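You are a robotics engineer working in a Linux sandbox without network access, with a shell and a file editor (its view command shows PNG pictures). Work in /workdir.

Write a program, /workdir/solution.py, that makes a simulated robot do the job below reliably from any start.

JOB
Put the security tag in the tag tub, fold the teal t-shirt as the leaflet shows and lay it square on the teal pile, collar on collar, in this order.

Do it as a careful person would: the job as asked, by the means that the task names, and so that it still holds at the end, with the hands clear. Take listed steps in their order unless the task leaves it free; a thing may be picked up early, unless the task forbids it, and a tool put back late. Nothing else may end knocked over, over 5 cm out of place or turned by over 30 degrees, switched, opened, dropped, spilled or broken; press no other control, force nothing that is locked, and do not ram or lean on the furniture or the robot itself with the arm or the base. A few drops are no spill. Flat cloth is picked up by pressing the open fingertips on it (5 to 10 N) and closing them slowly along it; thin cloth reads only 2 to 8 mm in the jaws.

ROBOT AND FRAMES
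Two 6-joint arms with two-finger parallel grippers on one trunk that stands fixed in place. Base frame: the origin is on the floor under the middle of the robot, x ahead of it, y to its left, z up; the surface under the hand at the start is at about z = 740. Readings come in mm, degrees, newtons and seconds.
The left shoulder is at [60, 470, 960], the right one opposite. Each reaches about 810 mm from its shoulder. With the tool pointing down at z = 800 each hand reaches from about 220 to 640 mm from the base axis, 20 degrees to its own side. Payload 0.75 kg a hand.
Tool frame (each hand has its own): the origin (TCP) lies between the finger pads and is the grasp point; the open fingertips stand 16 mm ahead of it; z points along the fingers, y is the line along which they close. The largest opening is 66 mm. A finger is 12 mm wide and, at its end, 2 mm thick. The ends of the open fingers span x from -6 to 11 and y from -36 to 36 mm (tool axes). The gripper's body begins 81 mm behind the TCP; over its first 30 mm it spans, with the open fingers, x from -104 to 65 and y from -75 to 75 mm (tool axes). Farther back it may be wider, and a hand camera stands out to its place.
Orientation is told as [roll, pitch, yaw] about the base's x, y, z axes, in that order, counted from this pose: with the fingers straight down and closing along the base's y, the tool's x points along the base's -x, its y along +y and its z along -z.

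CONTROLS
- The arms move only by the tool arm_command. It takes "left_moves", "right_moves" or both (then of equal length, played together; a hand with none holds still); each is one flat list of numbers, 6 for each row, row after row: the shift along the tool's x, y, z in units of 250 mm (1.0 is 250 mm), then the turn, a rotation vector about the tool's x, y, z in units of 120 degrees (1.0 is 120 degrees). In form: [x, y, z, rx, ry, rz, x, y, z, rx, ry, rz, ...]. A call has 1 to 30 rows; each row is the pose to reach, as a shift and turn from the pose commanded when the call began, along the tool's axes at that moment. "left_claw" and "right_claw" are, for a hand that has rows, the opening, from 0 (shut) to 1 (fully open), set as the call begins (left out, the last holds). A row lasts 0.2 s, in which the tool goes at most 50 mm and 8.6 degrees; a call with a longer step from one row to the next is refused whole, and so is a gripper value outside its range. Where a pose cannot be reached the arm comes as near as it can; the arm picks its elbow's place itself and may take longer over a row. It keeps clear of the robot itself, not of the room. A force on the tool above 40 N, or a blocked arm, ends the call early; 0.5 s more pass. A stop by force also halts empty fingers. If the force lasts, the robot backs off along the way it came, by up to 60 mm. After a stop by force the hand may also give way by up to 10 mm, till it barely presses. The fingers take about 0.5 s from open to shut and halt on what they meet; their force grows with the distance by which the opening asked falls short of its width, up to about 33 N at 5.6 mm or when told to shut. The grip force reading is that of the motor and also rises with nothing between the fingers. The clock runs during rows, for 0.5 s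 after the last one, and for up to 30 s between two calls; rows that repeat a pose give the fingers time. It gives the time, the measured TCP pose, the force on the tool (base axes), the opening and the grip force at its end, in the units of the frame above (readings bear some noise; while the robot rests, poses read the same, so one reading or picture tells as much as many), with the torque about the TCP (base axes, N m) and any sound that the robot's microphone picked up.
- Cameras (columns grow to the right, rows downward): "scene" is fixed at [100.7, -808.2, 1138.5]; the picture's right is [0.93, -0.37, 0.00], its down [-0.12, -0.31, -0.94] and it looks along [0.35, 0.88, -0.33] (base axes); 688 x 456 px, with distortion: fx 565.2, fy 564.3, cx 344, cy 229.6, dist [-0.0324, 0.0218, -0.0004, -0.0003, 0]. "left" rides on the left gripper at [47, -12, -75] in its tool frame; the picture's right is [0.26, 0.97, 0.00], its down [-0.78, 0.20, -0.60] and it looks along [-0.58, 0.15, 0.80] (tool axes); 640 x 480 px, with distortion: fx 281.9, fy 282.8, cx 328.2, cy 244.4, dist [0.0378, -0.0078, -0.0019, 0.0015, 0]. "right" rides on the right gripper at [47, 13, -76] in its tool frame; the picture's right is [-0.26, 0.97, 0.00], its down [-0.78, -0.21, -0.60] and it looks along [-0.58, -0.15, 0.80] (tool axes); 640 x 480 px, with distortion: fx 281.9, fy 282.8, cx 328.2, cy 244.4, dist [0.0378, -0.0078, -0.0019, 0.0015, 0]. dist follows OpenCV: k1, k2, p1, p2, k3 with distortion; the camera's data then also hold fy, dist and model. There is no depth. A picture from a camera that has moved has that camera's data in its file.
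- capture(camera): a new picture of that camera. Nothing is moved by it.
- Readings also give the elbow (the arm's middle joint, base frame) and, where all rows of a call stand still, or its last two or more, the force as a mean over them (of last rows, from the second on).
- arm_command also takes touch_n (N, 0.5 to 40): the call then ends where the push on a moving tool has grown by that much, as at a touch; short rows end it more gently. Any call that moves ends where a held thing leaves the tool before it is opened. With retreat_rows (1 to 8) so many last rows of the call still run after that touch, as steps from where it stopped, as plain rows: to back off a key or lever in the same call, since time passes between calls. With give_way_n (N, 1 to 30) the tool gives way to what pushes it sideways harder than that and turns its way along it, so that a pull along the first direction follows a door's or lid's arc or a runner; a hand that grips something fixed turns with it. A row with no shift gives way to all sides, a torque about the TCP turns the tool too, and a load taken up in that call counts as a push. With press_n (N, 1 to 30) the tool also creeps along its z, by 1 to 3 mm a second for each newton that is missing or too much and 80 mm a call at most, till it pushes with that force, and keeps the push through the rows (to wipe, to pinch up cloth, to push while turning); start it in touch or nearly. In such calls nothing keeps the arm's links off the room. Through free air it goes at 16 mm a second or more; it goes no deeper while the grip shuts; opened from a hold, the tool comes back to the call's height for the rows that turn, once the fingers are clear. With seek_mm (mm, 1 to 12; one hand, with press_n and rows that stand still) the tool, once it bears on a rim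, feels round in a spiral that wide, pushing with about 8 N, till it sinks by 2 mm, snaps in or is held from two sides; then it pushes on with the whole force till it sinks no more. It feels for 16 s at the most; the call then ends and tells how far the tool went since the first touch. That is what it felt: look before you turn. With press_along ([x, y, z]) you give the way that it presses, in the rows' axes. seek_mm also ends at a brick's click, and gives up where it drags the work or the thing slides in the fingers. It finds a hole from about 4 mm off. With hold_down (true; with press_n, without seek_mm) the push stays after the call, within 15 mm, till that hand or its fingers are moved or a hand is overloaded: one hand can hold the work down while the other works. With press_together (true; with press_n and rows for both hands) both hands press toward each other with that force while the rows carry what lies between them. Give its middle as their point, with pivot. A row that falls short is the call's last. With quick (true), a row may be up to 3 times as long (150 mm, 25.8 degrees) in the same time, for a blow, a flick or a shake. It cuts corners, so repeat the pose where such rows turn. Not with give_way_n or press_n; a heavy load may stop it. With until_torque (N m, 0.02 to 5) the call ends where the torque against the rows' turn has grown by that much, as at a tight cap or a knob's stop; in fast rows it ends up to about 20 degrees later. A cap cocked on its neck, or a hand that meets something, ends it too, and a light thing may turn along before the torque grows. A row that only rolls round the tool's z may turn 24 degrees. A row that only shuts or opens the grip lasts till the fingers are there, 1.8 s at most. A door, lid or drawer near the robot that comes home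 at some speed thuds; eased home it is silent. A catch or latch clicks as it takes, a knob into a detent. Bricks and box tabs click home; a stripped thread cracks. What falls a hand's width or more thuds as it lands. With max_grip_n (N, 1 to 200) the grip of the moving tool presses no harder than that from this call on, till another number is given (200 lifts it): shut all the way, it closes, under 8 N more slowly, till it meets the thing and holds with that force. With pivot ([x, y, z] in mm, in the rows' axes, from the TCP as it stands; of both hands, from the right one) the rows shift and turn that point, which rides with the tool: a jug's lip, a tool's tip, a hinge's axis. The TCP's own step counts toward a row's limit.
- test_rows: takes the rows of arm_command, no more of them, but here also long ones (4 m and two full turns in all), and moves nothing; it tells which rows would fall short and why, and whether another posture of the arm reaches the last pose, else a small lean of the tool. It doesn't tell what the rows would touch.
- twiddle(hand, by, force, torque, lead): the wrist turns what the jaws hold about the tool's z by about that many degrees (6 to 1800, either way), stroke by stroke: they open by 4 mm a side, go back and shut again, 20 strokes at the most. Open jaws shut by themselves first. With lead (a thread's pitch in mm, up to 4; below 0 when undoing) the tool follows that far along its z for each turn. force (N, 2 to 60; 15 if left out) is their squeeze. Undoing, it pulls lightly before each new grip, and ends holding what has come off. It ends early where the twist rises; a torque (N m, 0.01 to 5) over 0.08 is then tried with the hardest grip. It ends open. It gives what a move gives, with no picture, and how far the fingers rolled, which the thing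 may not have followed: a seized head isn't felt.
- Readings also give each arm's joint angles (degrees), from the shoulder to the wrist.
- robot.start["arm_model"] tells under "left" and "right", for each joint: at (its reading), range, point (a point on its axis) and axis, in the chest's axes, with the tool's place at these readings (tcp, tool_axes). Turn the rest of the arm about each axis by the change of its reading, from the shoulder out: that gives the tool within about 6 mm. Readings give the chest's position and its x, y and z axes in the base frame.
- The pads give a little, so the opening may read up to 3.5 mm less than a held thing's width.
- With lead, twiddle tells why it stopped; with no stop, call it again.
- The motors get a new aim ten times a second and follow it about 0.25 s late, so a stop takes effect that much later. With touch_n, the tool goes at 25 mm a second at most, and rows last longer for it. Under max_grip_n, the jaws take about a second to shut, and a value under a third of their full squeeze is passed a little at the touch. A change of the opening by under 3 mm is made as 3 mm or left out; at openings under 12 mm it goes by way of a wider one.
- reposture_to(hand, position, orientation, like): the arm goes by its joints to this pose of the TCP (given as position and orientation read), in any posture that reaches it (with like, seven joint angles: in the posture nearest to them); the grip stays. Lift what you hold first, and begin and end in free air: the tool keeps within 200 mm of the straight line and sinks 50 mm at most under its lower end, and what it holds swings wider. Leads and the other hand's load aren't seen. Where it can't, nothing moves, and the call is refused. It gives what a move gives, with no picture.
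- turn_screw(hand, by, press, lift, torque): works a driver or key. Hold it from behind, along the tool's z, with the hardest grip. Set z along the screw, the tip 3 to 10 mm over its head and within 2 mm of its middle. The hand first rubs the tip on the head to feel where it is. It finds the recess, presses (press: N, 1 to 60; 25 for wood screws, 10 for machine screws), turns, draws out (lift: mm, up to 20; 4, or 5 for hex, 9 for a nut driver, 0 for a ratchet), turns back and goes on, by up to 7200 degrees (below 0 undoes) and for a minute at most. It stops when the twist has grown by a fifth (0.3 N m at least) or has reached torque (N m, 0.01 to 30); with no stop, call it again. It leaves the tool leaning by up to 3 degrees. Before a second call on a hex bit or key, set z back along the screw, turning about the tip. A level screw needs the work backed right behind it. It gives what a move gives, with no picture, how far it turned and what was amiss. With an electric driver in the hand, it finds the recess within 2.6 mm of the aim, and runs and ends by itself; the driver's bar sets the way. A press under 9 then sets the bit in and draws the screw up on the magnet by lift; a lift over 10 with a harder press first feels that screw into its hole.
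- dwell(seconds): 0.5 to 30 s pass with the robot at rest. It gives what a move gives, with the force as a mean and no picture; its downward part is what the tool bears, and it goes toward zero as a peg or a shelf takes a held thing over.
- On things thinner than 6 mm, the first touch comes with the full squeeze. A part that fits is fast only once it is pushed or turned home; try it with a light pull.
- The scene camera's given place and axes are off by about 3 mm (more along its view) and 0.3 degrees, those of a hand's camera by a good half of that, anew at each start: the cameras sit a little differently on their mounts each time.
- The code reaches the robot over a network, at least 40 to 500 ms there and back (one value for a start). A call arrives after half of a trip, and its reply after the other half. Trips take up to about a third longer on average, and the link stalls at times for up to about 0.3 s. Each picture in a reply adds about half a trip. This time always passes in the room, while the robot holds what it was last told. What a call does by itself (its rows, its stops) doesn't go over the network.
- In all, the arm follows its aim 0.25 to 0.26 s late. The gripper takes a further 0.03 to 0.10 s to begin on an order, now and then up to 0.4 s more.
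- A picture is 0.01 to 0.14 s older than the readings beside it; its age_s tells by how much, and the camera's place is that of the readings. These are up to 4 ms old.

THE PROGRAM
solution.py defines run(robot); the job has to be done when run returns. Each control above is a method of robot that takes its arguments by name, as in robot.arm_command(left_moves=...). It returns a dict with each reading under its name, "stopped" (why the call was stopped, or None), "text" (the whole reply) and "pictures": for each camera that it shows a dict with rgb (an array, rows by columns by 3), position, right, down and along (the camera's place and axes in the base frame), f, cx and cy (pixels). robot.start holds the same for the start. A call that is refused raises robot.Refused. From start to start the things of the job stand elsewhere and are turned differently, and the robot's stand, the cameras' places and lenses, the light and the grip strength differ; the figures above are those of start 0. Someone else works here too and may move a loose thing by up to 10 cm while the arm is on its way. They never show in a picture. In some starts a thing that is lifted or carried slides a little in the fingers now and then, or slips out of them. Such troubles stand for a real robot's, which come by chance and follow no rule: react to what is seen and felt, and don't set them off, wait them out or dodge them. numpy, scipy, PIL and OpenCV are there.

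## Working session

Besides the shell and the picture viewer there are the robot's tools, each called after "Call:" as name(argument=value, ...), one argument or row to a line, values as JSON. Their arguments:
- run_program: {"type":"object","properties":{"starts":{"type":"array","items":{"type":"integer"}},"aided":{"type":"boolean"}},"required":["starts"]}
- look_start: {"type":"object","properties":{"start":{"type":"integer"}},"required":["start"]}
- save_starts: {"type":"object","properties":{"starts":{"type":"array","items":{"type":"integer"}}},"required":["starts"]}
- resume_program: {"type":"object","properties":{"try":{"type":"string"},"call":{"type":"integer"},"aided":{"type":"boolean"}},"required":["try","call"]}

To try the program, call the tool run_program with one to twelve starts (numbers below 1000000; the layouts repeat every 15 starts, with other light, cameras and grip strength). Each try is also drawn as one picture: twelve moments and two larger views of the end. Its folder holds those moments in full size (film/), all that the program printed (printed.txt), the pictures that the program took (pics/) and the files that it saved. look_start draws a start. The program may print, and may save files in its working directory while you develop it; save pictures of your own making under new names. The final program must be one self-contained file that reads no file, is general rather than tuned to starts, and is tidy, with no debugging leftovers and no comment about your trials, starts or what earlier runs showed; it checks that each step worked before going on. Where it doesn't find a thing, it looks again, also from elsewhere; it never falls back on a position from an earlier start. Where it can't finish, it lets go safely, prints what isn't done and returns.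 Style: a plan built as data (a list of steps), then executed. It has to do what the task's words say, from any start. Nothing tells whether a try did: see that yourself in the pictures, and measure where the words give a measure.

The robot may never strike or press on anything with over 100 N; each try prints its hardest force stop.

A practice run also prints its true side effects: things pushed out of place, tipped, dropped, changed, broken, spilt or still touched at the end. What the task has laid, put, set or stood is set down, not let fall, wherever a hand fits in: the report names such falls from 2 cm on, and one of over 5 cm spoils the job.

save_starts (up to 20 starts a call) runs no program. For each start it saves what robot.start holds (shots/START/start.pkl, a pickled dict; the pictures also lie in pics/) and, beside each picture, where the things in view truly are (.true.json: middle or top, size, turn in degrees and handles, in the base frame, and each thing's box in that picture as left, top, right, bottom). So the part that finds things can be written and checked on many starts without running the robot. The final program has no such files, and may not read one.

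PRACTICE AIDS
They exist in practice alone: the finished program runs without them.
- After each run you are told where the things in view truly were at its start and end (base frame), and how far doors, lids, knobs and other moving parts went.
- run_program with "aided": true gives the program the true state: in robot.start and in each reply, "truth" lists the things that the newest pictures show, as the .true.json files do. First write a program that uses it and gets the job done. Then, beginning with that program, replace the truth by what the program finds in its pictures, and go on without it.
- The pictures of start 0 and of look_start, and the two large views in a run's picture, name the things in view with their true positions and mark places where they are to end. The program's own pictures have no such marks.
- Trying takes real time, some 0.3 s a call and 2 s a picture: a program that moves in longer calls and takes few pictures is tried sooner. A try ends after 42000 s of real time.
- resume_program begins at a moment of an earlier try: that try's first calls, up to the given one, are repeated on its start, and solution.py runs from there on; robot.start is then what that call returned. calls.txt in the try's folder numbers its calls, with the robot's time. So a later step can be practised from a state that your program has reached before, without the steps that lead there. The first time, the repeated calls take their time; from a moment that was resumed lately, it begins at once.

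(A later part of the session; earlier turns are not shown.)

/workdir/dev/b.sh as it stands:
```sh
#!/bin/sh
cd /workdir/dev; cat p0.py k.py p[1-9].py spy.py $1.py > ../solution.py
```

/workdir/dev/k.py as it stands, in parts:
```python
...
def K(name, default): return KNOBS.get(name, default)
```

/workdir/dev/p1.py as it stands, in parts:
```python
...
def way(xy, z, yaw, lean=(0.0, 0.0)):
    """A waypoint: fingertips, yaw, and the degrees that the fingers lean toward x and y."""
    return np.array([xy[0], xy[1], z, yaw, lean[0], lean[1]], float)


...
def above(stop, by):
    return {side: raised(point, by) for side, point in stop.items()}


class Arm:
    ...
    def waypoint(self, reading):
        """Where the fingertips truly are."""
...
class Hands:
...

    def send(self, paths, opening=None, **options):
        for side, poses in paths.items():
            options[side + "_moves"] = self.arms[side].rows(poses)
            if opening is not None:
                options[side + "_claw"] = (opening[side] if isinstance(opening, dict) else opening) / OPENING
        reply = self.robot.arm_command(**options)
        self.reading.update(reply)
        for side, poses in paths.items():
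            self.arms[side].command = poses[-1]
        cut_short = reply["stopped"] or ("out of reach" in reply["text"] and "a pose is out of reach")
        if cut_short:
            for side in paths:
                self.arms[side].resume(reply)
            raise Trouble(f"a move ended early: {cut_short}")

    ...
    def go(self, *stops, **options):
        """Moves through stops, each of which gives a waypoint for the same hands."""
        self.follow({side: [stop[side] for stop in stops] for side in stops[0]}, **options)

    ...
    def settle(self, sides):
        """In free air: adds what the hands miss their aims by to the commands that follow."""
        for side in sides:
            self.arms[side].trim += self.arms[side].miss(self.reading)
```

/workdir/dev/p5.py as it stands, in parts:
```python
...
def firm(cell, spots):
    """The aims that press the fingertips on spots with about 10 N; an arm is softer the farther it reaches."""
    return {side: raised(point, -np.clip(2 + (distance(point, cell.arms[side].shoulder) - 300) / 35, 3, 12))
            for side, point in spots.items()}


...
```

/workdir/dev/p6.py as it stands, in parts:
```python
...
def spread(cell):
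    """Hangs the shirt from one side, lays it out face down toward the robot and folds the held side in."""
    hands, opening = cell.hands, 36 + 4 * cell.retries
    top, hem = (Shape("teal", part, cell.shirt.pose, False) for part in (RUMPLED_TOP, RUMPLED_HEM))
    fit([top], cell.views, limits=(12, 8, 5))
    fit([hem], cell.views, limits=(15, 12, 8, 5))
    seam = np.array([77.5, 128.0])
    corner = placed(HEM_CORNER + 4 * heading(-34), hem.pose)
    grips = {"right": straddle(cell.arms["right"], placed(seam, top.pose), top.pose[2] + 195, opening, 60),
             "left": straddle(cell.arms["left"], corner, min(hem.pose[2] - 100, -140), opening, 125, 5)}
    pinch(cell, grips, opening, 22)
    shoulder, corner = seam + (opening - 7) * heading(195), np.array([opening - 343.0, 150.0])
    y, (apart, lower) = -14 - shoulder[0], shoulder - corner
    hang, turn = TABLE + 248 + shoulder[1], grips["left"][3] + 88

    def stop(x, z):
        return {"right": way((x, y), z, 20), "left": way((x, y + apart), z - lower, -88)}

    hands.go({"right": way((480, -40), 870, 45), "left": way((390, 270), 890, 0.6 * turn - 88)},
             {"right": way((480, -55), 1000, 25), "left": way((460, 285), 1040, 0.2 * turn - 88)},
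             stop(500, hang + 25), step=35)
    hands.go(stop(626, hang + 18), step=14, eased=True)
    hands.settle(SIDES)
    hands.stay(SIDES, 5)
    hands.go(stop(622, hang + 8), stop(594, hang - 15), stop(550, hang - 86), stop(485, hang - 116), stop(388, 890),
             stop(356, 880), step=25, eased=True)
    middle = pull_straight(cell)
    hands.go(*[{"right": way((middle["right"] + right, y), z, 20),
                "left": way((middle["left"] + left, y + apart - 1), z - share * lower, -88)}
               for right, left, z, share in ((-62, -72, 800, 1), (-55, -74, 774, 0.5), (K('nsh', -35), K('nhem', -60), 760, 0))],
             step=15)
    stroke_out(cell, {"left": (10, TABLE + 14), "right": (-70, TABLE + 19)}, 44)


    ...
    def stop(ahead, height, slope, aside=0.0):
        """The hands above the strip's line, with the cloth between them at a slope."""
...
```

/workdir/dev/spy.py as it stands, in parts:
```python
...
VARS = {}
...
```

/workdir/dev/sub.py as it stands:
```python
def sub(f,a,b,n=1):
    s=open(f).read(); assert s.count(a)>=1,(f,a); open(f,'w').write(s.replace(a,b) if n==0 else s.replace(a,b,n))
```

```bash
cd /workdir/dev; cat s11.py s4.py; cat off.py | head -80; python3 s11.py 17 ov_half,ov_strip,ov_packet 6 0 6 9 2
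```

```text
from off import *
run=int(sys.argv[1]); tags=sys.argv[2].replace('_',' ').split(','); cols=int(sys.argv[3]); ims=[]
for st in map(int,sys.argv[4:]):
    L,arms,V=calibrated(run,st)
    for t in tags:
        k=dict(x0=190,x1=610,y0=-190,y1=370,s=.68)
        im=top(L,V,t,0,**k); im=np.ascontiguousarray(im)
        for x in (300,400,500): cv2.line(im,(0,int((610-x)*.68)),(8,int((610-x)*.68)),(0,255,255),1)
        ims.append(label(im,f'{st} {t}'))
grid(ims,cols)
from off import *
# run, "tag:cam:x:y:z:r,..." starts ; centre 'p' = pile
run=int(sys.argv[1]); specs=[s.split(':') for s in sys.argv[2].split(',')]; cols=int(sys.argv[3]); ims=[]
for st in map(int,sys.argv[4:]):
    L,arms,V=calibrated(run,st)
    T=[t for d in L for t in d.get('truth',[]) if 'folded' in t['name']]
    for name,cam,*c in specs:
        name=name.replace('_',' '); t=tagged(L,V,name.rstrip('0123456789')); i=int(name[len(name.rstrip('0123456789')):] or 0)
        vs=[v for v in t[i] if v.cam==cam] if len(t)>i else []
        if not vs: ims.append(np.zeros((240,320,3),np.uint8)); continue
        if not c: im=cv2.resize(vs[0].rgb[:,:,::-1] if cam=='scene' else vs[0].rgb[::-1,::-1,::-1],(320,240),interpolation=cv2.INTER_AREA)
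        elif c[0]=='p': im=crop(vs[0],[*T[0]['centre'][:2],float(c[1])],float(c[2]),320,240)
        else: im=crop(vs[0],[float(x) for x in c[:3]],float(c[3]),320,240)
        ims.append(label(im,f'{st} {name}'))
grid(ims,cols)
import sys,pickle,glob,numpy as np,cv2,time,json
sys.path.insert(0,'/workdir'); import solution as S
S.own=S.within; S.note=S.note if 'fake' in sys.argv[0] else (lambda *a:None)
np.set_printoptions(precision=1,suppress=True,linewidth=200)
def load(run,st):
    L=pickle.load(open(f'/workdir/runs/{run:03d}_start{st}/log.pkl','rb'))
    for d in L:
        for p in d.get('pictures',{}).values():
            if isinstance(p['rgb'],bytes): p['rgb']=cv2.imdecode(np.frombuffer(p['rgb'],np.uint8),1)
    return L
def views(L,arms=None,mounts=None):
    arms=arms or {h:S.Arm(h,L[0]) for h in S.SIDES}; mounts=mounts or {c:np.zeros(6) for c in ('left','right','scene')}; V=[]
    for d in L:
        if 'left_position' in d: last=d
        for c,p in d.get('pictures',{}).items():
            v=S.View(p,mounts[c],arms.get(c),last); v.cam=c; v.rgb=p['rgb']; v.n=d.get('n',0); v.pic=p; V.append(v)
    return arms,mounts,V
def truth(st): return json.load(open(f'/workdir/shots/{st%15}/pics/000_scene.true.json'))['things']
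def rigid(A,B):
    a,b=A-A.mean(0),B-B.mean(0); th=np.arctan2((a[:,0]*b[:,1]-a[:,1]*b[:,0]).sum(),(a*b).sum())
    R=np.array([[np.cos(th),-np.sin(th)],[np.sin(th),np.cos(th)]]); return np.r_[B.mean(0)-R@A.mean(0),np.degrees(th)]
def shirt_pose(T):
    t=[t for t in T if 'own_corners' in t][0]
    return rigid(np.array([[26,26],[10,-251],[9,251],[96,1.]]),np.array(t['own_corners'][1:]+[t['neck']])[:,:2])
def draw(v,shapes,cols=('teal',),limit=8):
    im=v.rgb[:,:,::-1].copy(); pos,ax=v.frame()
    def px(P): return cv2.projectPoints(np.asarray(P,float).reshape(-1,3),np.zeros(3),np.zeros(3),v.matrix,v.distortion)[0][:,0]
    for c in cols:
        r,_=v.edges(c)
        if len(r):
            for q in px(np.c_[r,np.ones(len(r))]): cv2.circle(im,tuple(int(x) for x in q),1,(255,0,0),-1)
    for s in shapes:
        seen=(s.points()-pos)@ax; ok=(seen[:,2]>15)&(np.abs(seen[:,:2]).max(1)<1.6*seen[:,2])
        if ok.sum()<3: continue
        q=px(seen[ok]).astype(np.int32)
        cv2.polylines(im,[cv2.convexHull(q) if s.solid else q],True,(0,0,255),1)
    return im if v.cam=='scene' else im[::-1,::-1]
def sheet(ims,cols=4,W=400,f='/workdir/dev/z.png'):
    ims=[cv2.resize(np.ascontiguousarray(i),(W,W*3//4),interpolation=cv2.INTER_AREA) for i in ims]
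    while len(ims)%cols: ims.append(ims[0]*0)
    cv2.imwrite(f,np.vstack([np.hstack(ims[i:i+cols]) for i in range(0,len(ims),cols)]))
def calibrated(run,st):
    L=load(run,st); arms,mounts,V=views(L)
    for d in L[::-1]:
        for h in S.SIDES:
            if h+'_dbg' in d and not arms[h].offsets.any(): arms[h].offsets[:]=d[h+'_dbg']['offsets']
    return L,arms,V
def ortho(v,z=745,x0=150,x1=700,y0=-280,y1=380,s=.75):
    X,Y=np.meshgrid(np.arange(x1,x0,-1/s),np.arange(y1,y0,-1/s),indexing='ij')
    v.masks['rgb']=v.rgb[:,:,::-1].copy(); return v.sample('rgb',np.dstack([X,Y,np.full_like(X,z)])).astype(np.uint8)
def mosaic(vs,z=745,**k):
    ims=np.array([ortho(v,z,**k) for v in vs]); out=ims[0].copy()
    for im in ims[1:]:
        dark=(out.max(2)<75)&(im.max(2)>out.max(2)); out[dark]=im[dark]
    return out
def grid(ims,cols,f='/workdir/dev/z.png'):
    ims=list(ims)
    while len(ims)%cols: ims.append(ims[0]*0)
    cv2.imwrite(f,np.vstack([np.hstack(ims[i:i+cols]) for i in range(0,len(ims),cols)]))
def label(im,t): im=np.ascontiguousarray(im); cv2.putText(im,str(t),(4,16),0,0.55,(0,0,255),2); return im
def tagged(L,V,name):
    """views taken in the captures that end at a tag"""
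    out=[]
    for i,d in enumerate(L):
        if name in d.get('tags',[]):
            ns=[]
            while L[i]['call']=='capture': ns.append(L[i]['n']); i-=1
            out.append([v for v in V if v.n in ns])
    return out
def crop(v,c,r,W=400,Hh=300):
    pos,ax=v.frame(); c=(np.array(c,float)-pos)@ax; u=(c[:2]/c[2]*v.matrix[0,0]+v.matrix[:2,2]); q=int(r*v.matrix[0,0]/c[2])
    im=cv2.resize(cv2.getRectSubPix(v.rgb[:,:,::-1].copy(),(2*q,int(2*q*Hh/W)),tuple(u)),(W,Hh),interpolation=cv2.INTER_CUBIC)
    return im if v.cam=='scene' else np.ascontiguousarray(im[::-1,::-1])
def top(L,V,name,i=0,**k):
    t=tagged(L,V,name); k={**dict(x0=170,x1=720,y0=-320,y1=400,s=.55),**k}
    if len(t)<=i and i>=0 or not t: return np.zeros((len(np.arange(k['x1'],k['x0'],-1/k['s'])),len(np.arange(k['y1'],k['y0'],-1/k['s'])),3),np.uint8)
    return mosaic([v for v in t[i] if v.cam!='scene'],k.pop('z',745),**k)
```

View /workdir/dev/z.png

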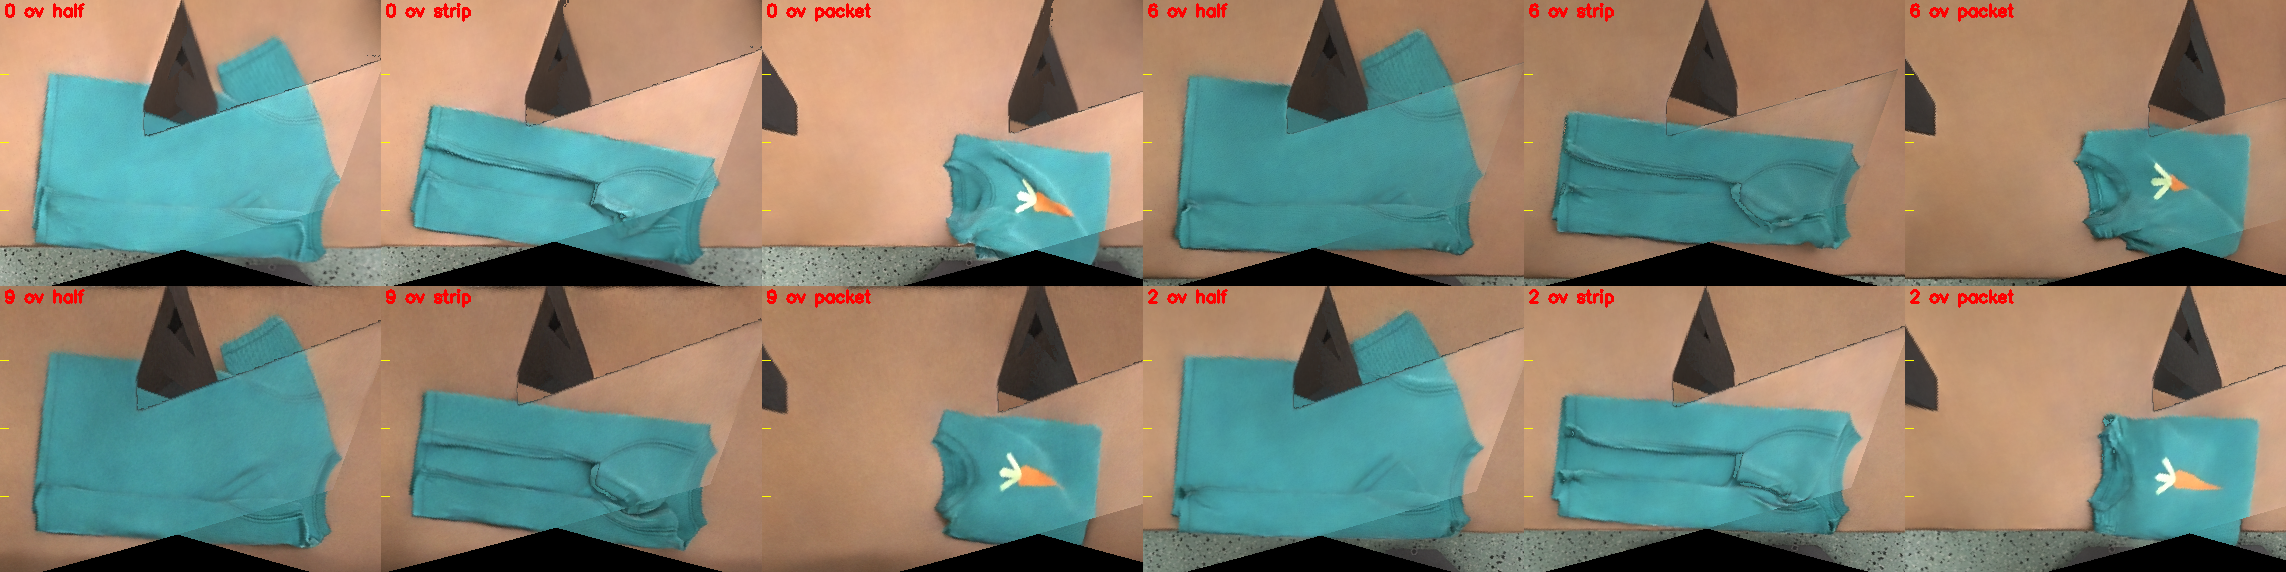

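```bash
cd /workdir/dev; sed -n 1,62p e9.py | cut -c1-260; head -1 ../runs/00[6-9]_start0/notes.txt ../runs/010_start0/notes.txt
```

```text
# tension, corner (inward, opening), corner turn, shoulder (v, opening), hem width, hem grip (opening, tilt), packet grip (opening, tilt)
VARS={0:(0,(-100,36,4),-175,(90,40),160,(40,0),(66,0)),1:(8,(-100,36,4),-175,(90,40),160,(56,0),(50,15)),2:(-10,(-100,40,4),-175,(90,40),175,(40,0),(50,0)),
      3:(0,(-112,36,10),-130,(90,32),160,(48,12),(66,15)),4:(8,(-100,32,4),-140,(90,48),175,(56,0),(66,0)),5:(0,(-100,36,0),-215,(100,40),160,(40,0),(50,0)),
      6:(-10,(-100,36,4),-215,(100,32),160,(56,0),(66,15)),7:(0,(-100,32,0),-175,(80,40),185,(48,0),(50,15)),8:(16,(-100,36,4),-175,(90,40),160,(48,12),(66,0)),
      9:(0,(-112,40,10),-165,(90,48),150,(48,0),(50,0)),12:(8,(-100,36,4),-175,(100,40),150,(40,0),(66,15)),13:(-10,(-112,32,10),-165,(90,40),175,(48,12),(50,15))}
def straddle(arm, edge, inward, opening, z, near_yaw, outside=7):
    return level_grip(arm, edge[:2] + (opening / 2 - outside) * heading(inward), z, inward, near_yaw)
def run(robot):
    robot = Spy(robot); cell = Cell(robot); H = robot.hands = cell.hands; L, R = cell.arms['left'], cell.arms['right']
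    try:
        k = layout(robot); tension, (ci, co, side), cturn, (sv, so), hemw, (ho, ht), (po, pt) = VARS[k]; note('VAR', k, VARS[k])
        survey(cell); note('   pile', cell.pile.pose)
        try: move_tag(cell)
        except Trouble as e: note('TROUBLE', e); H.go({h: raised(H.aim(h), 100) for h in SIDES}, opening=66)
        Q = np.array([392., -26, -42])
        drag(cell, {'right': (-60, -110), 'left': (-60, 130)}, cell.shirt.pose.copy(), Q, 745, 0)
        views = cell.look_from({'left': way((290, 300), 1000, 0), 'right': way((440, -70), 1000, 45)}); tag('ov drag')
        shirt = Shape('teal', RUMPLED, Q, False); fit([shirt], views, limits=(40, 30, 20, 12, 8, 5)); P = shirt.pose
        top = Shape('teal', RUMPLED[14:], P, False); fit([top], views, limits=(12, 8, 5)); low = Shape('teal', RUMPLED[1:8], P, False); fit([low], views, limits=(15, 12, 8, 5))
        note('   shirt', P, shirt.support, 'top', top.pose, top.support, 'low', low.pose, low.support, placed((-248, 213), low.pose), shirt_truth()['own_corners'][0])
        su = 109 - (sv - 52) * 41 / 99
        grips = {'right': straddle(R, placed((su, sv), top.pose), top.pose[2] + 195, so, 742, 60), 'left': straddle(L, placed(np.array([-248, 213]) + side * heading(-34), low.pose), min(low.pose[2] + ci, -140), co, 742, 125, 5)}
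        if not grasp(cell, grips, {'right': so, 'left': co}): raise Trouble('first')
        ur, vr = su - (so - 7) * .97, sv - (so - 7) * .26; ul, vl = -335 + (co - 5) * heading(ci + 124)[0], 167 - side - (co - 5) * heading(ci + 124)[1]
        ys = -160 + 109 - ur; dy = ur - ul + tension; hang = 262 + vr; up = vl - vr; xe = 250; yl = grips['left'][3] + cturn
        def both(x, z): return {'right': way((x, ys), z, 12), 'left': way((x, ys + dy), z + up, yl)}
        def route_of(*pts): return {h: [p[h] for p in pts] for h in SIDES}
        x0 = xe + hang + 25
        H.follow(route_of({'right': way((480, -50), 870, 45), 'left': way((390, 260), 890, yl - cturn * .6)}, {'right': way((500, -80), 1000, 25), 'left': way((470, 255), 1040, yl - cturn * .2)}, both(540, 740 + hang + 25), both(x0, 740 + hang + 25)), step=35)
        H.settle(SIDES); cell.look('scene', 'left', 'right'); tag('hang')
        H.follow(route_of(both(x0, 740 + hang + 5), both(x0 - 60, 740 + hang - 22), both(xe + 130, 740 + 150), both(xe + 25, 740 + 42)), step=22)
        cell.look('scene'); tag('laid')
        P = np.array([xe + 94., -160 + 109, -90.]); crease = placed((ul, -hemw / 2), P); r = vl - hemw / 2
        end = way(crease + [r - 8, 0], 754, yl)
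        H.follow({'right': [way((xe + 10, ys), 768, 12), way((xe + 6, ys), 758, 12), way((xe + 6, ys), 758, 12)], 'left': [way(crease + [-5, tension], 740 + r + 4, yl), way(crease + [r / 2, tension / 2], 740 + r * .8, yl), end]}, step=15)
        cell.look('scene'); tag('near down')
        stroke(cell, {'left': wrap(yl + 90, 20, 180), 'right': -78}, {'left': 749, 'right': 750})
        pts = view_shirt(cell, 'half', 260, (230, -90))
        p = own(pts, P); near = [-np.min(p[(p[:, 0] > a) & (p[:, 0] < b), 1]) for a, b in ((20, 60), (-310, -260))]; note('   near', near)
        turn = -np.degrees(np.arctan2((near[0] - 94) - (near[1] - hemw / 2), 330)); P = np.r_[placed((0, 94 - near[0]), P), P[2] + turn]; p = own(pts, P)
        tip, corner = farthest(p, 85), farthest(p, 135); neck, hem = p[:, 0].max(), -border(p, 180, -80, 80); note('   half', P, 'tip', tip, 'corner', corner, 'neck', neck, 'hem', hem)
        hold = np.array([corner[0] + 20, np.max(p[np.abs(p[:, 0] - corner[0] - 20) < 6, 1])]); tip = tip + 8 * heading(-59)
        grips = {'right': straddle(R, placed(tip, P), P[2] + 235, 40, 742, 55), 'left': straddle(L, placed(hold, P), P[2] - 90, 40, 742, -90)}
        if not grasp(cell, grips, 40): raise Trouble('far side')
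        routes = {}
        for h, (u, v), z, turn in (('right', tip + 33 * heading(235), 758, 70), ('left', hold - [0, 33], 754, 0)):
            vc = 94 + (hemw / 2 - 94) * (92 - u) / 427; r = v - vc
            end = way(placed((u - (5 if h == 'left' else 0), vc - r + 8), P), z, grips[h][3] + turn); routes[h] = swing(grips[h], placed((u, vc), P), end, (.2, .35, .5, .65, .8, .9))
        H.follow({h: r[:3] for h, r in routes.items()}, step=20); cell.look('scene'); tag('far up')
        H.follow({h: r[3:] for h, r in routes.items()}, step=20)
        stroke(cell, {'left': P[2] - 90, 'right': P[2] - 55}, {'left': 750, 'right': 753}, 42)
        pts = view_shirt(cell, 'strip', 270, (230, -90), 748)
        P, length, widths = box(pts, P[2]); note('   strip', P, length, widths); p = own(pts, P)
        hem, neck = -border(p, 180, -25, 25), p[:, 0].max(); d = heading(P[2]); hold = ho - 7
        g = way(placed((hem - 7 + ho / 2, 0), P), 746, P[2] + 90, ht * d)
        if not grasp(cell, {'left': g}, ho, 15): raise Trouble('hem')
        pull = 130; shift = -(pull + ho / 2) * d; start = g - np.r_[pull * d, 0, 0, 0, 0]
        H.go({'left': raised(start, 15)}, step=22); cell.look('scene'); tag('pulled')
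        crease = placed((neck - 225, 0), P) + shift; r = neck - 225 - hem - hold
        end = way(crease + (r - 15) * d, 770, g[3]); pts = swing(start, crease, end, (.15, .3, .4, .5, .6, .7, .8, .9))
        H.follow({'left': pts[:4]}, step=25); cell.look('scene', 'right'); tag('hem up')
        H.follow({'left': pts[4:]}, step=20); cell.look('scene'); tag('hem down')
==> ../runs/006_start0/notes.txt <==
VAR 0 press 28

==> ../runs/007_start0/notes.txt <==
VAR 0 ((18, 9, 22), (24, 7), 25, 10, 66, 'II')

==> ../runs/008_start0/notes.txt <==
VAR 0 ('d', 12, 66, 'A', 1, 'D')

==> ../runs/009_start0/notes.txt <==
VAR 0 (8, (12, 44), 45, 160, (40, 0), (66, 0))

==> ../runs/010_start0/notes.txt <==
VAR 0 (0, (-100, 36, 4), -175, (90, 40), 160, (40, 0), (66, 0))
```

```bash
cd /workdir/dev; grep "####" ../runs/010_start0/notes.txt | tr '\n' ' '; python3 s11.py 10 ov_half 6 0 1 2 3 4 5 6 7 8 9 12 13
```

```text
#### ov drag #### before #### hang #### laid #### near down #### ov half #### before #### far up #### ov strip #### before #### pulled #### hem up #### hem down #### ov packet #### ov turned #### before #### packet up #### over pile #### on pile #### ov end #### side 
```

View /workdir/dev/z.png

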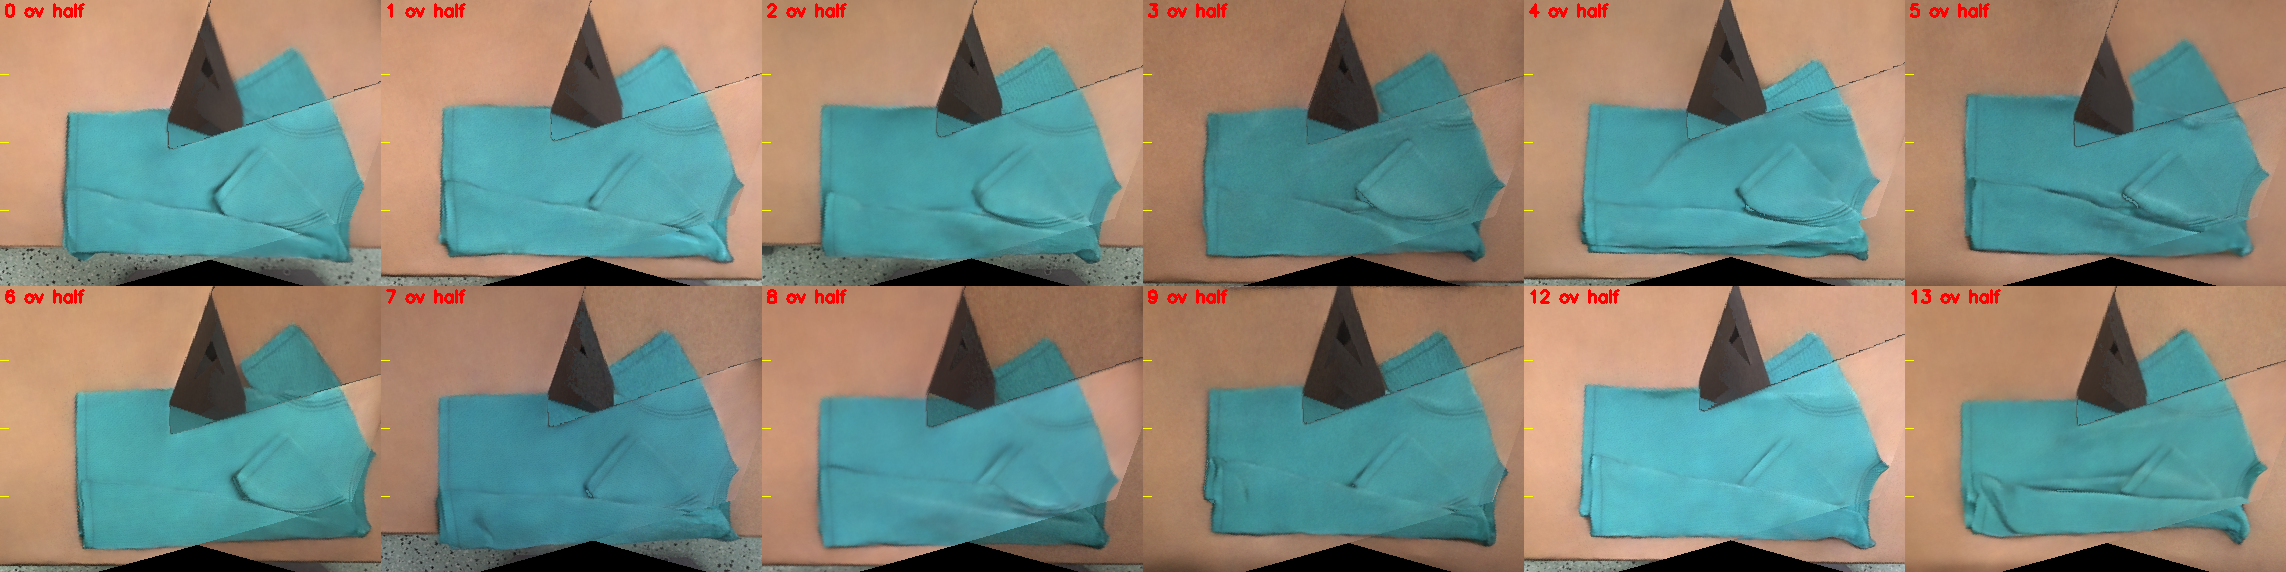

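```bash
cd /workdir/dev; python3 s4.py 17 chest_up:scene:340:-130:850:170,chest_up:right,chest_down:scene:335:0:770:130,ov_packet:left:330:-15:750:170,ov_met:left:430:165:750:180 5 0 6 10 2
```

```text
(no output)
```

View /workdir/dev/z.png

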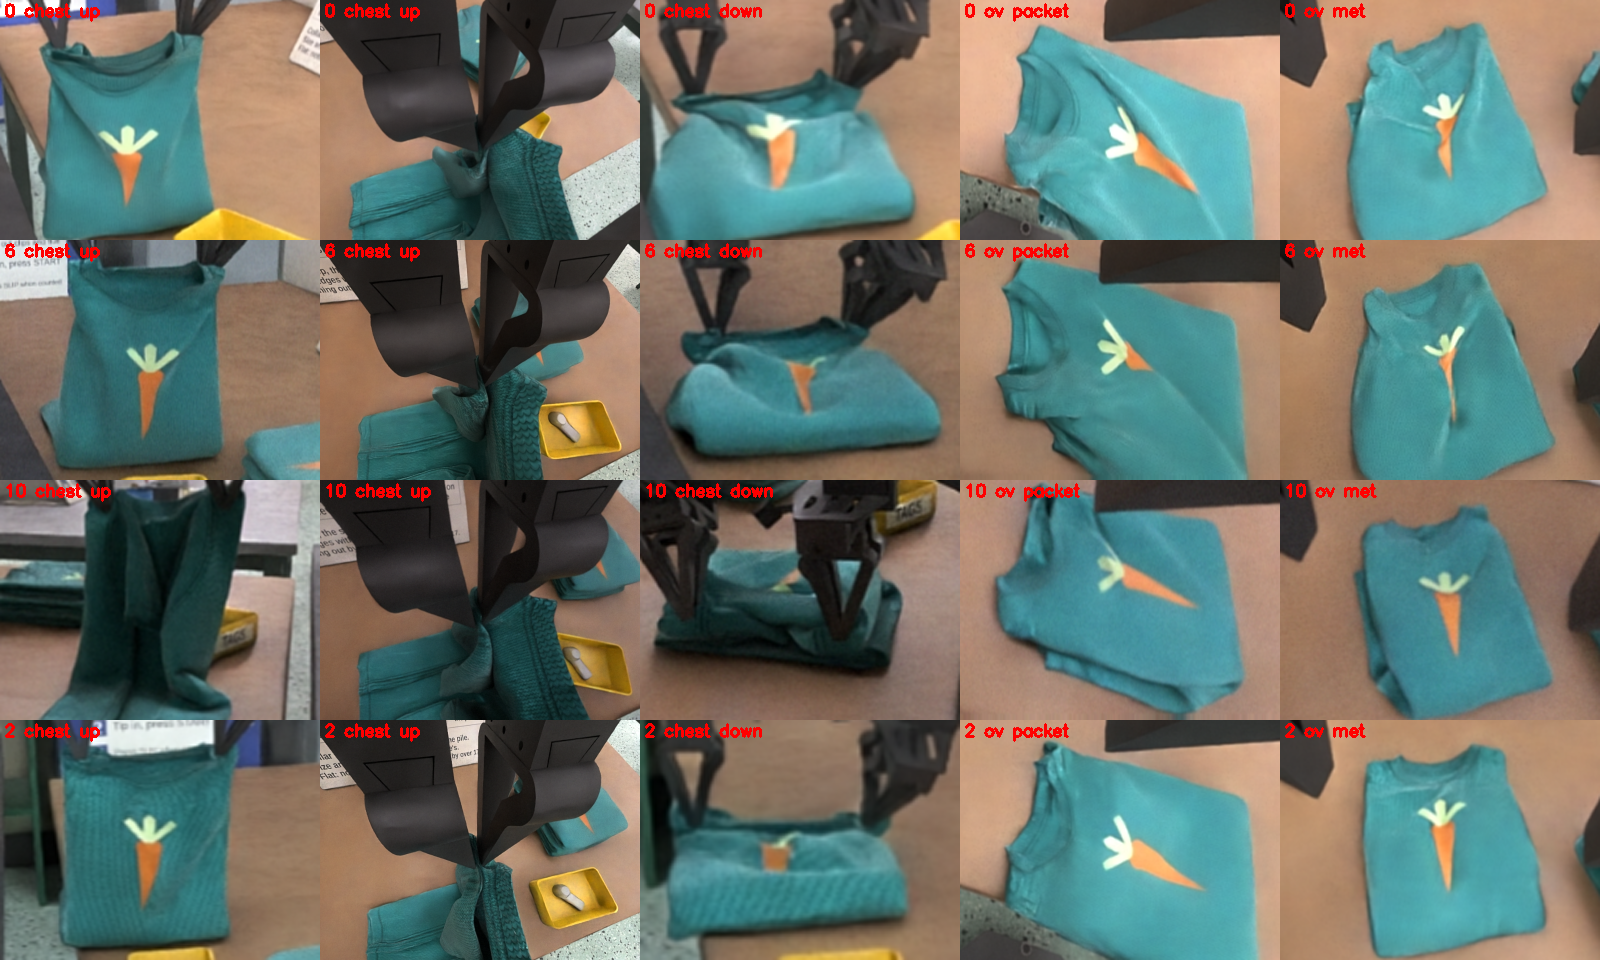

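```bash
cd /workdir/dev; cp p?.py old/ ; cat > /tmp/e.py <<'E'
from sub import sub
sub('p5.py','''    hands = cell.hands
    hands.go(above(spots, 65), above(spots, 20), opening=opening)
    hands.settle(spots)
    hands.go(firm(cell, spots), step=12)
    sunk = {side: point[2] - cell.arms[side].waypoint(hands.reading)[2] for side, point in spots.items()}
    if max(sunk.values()) > 3:
        for side in spots:
            cell.arms[side].trim[2] -= np.clip(sunk[side], 0, 5)
        hands.go(firm(cell, spots), step=12)
''','''    """Sets the open fingers on cloth, and goes deeper with a hand that is not felt to bear on it."""
    hands = cell.hands
    hands.go(above(spots, 65), above(spots, 20), opening=opening)
    hands.settle(spots)
    friction = {side: hands.upward_force(side) for side in spots}
    hands.go(firm(cell, spots), step=12)
    light = {side: point for side, point in spots.items() if hands.upward_force(side) < friction[side] + 3.5}
    for side in light:
        cell.arms[side].trim[2] -= 3.5
    if light:
        hands.go(firm(cell, light), step=12)
''')
sub('p1.py','''    def send(self''','''    def upward_force(self, side):
        return self.reading[side + "_ft_force"][2]

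    def send(self''')
sub('p6.py','seam = np.array([77.5, 128.0])',"seam = np.array([109 - (K('sv', 128) - 52) * 41 / 99, K('sv', 128)])")
sub('p6.py','''    def stop(x, z):
        return {"right": way((x, y), z, 20),''','''    def stop(x, z, skew=0):
        return {"right": way((x + skew, y), z, 20),''')
sub('p6.py','''stop(388, 890),
             stop(356, 880), step''','''stop(388, 890, 138 - shoulder[1]),
             stop(352, 880, 138 - shoulder[1]), step''')
sub('p6.py','''((-62, -72, 800, 1), (-55, -74, 774, 0.5), (K('nsh', -35), K('nhem', -60), 760, 0))''',
 '''((-62, -72, 800, 1), (K('nsh', -35) - 0.2 * (shoulder[1] + K('nsh', -35)), -74, 774, 0.5), (K('nsh', -35), K('nhem', -60), 760, 0))''')
E
PYTHONPATH=. python3 /tmp/e.py
cat > e14.py <<'E'
for ks, sv, f in (((0, 8), 128, 82), ((4, 6, 10), 116, 82), ((1, 7), 116, 88), ((13, 2, 11), 106, 82), ((3, 9), 106, 88)):
    for k in ks: VARS[k] = dict(sv=sv, nsh=sv - 7.5 - 174, farsh=f)
E
./b.sh e14; V=lying timeout 550 python3 fake.py 15 7 2>&1 | tail -18
```

```text
  call 28 GAP 2 ['blob', 'blob'] [376.  -9. 844.]
  call 29 GAP 6 ['blob', 'blob'] [375.  -8. 944.]
  call 30 GAP 2 ['blob', 'blob'] [ 401.  293. 1123.]
  call 36 LONG 
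  call 61 BODY left [180. -37. 833.] [279. -71. 747.]
  call 62 BODY left [180. -37. 829.] [279. -71. 743.]
  call 63 BODY left [180. -37. 829.] [279. -71. 743.]
Done.
7 cpu 10.5 117 t=260.0 w=
   lying [352.4  -4.2 -92.5] 100 15.387557616218373 9.68066704930601
   lying [352.5  -4.2 -92.5] 100 15.395613201682238 9.729110842651437
   lying [352.5  -4.2 -92.5] 100 15.395627170401553 9.729446932727853
   lying [352.5  -4.2 -92.5] 100 15.395627253459907 9.729449306046092
```

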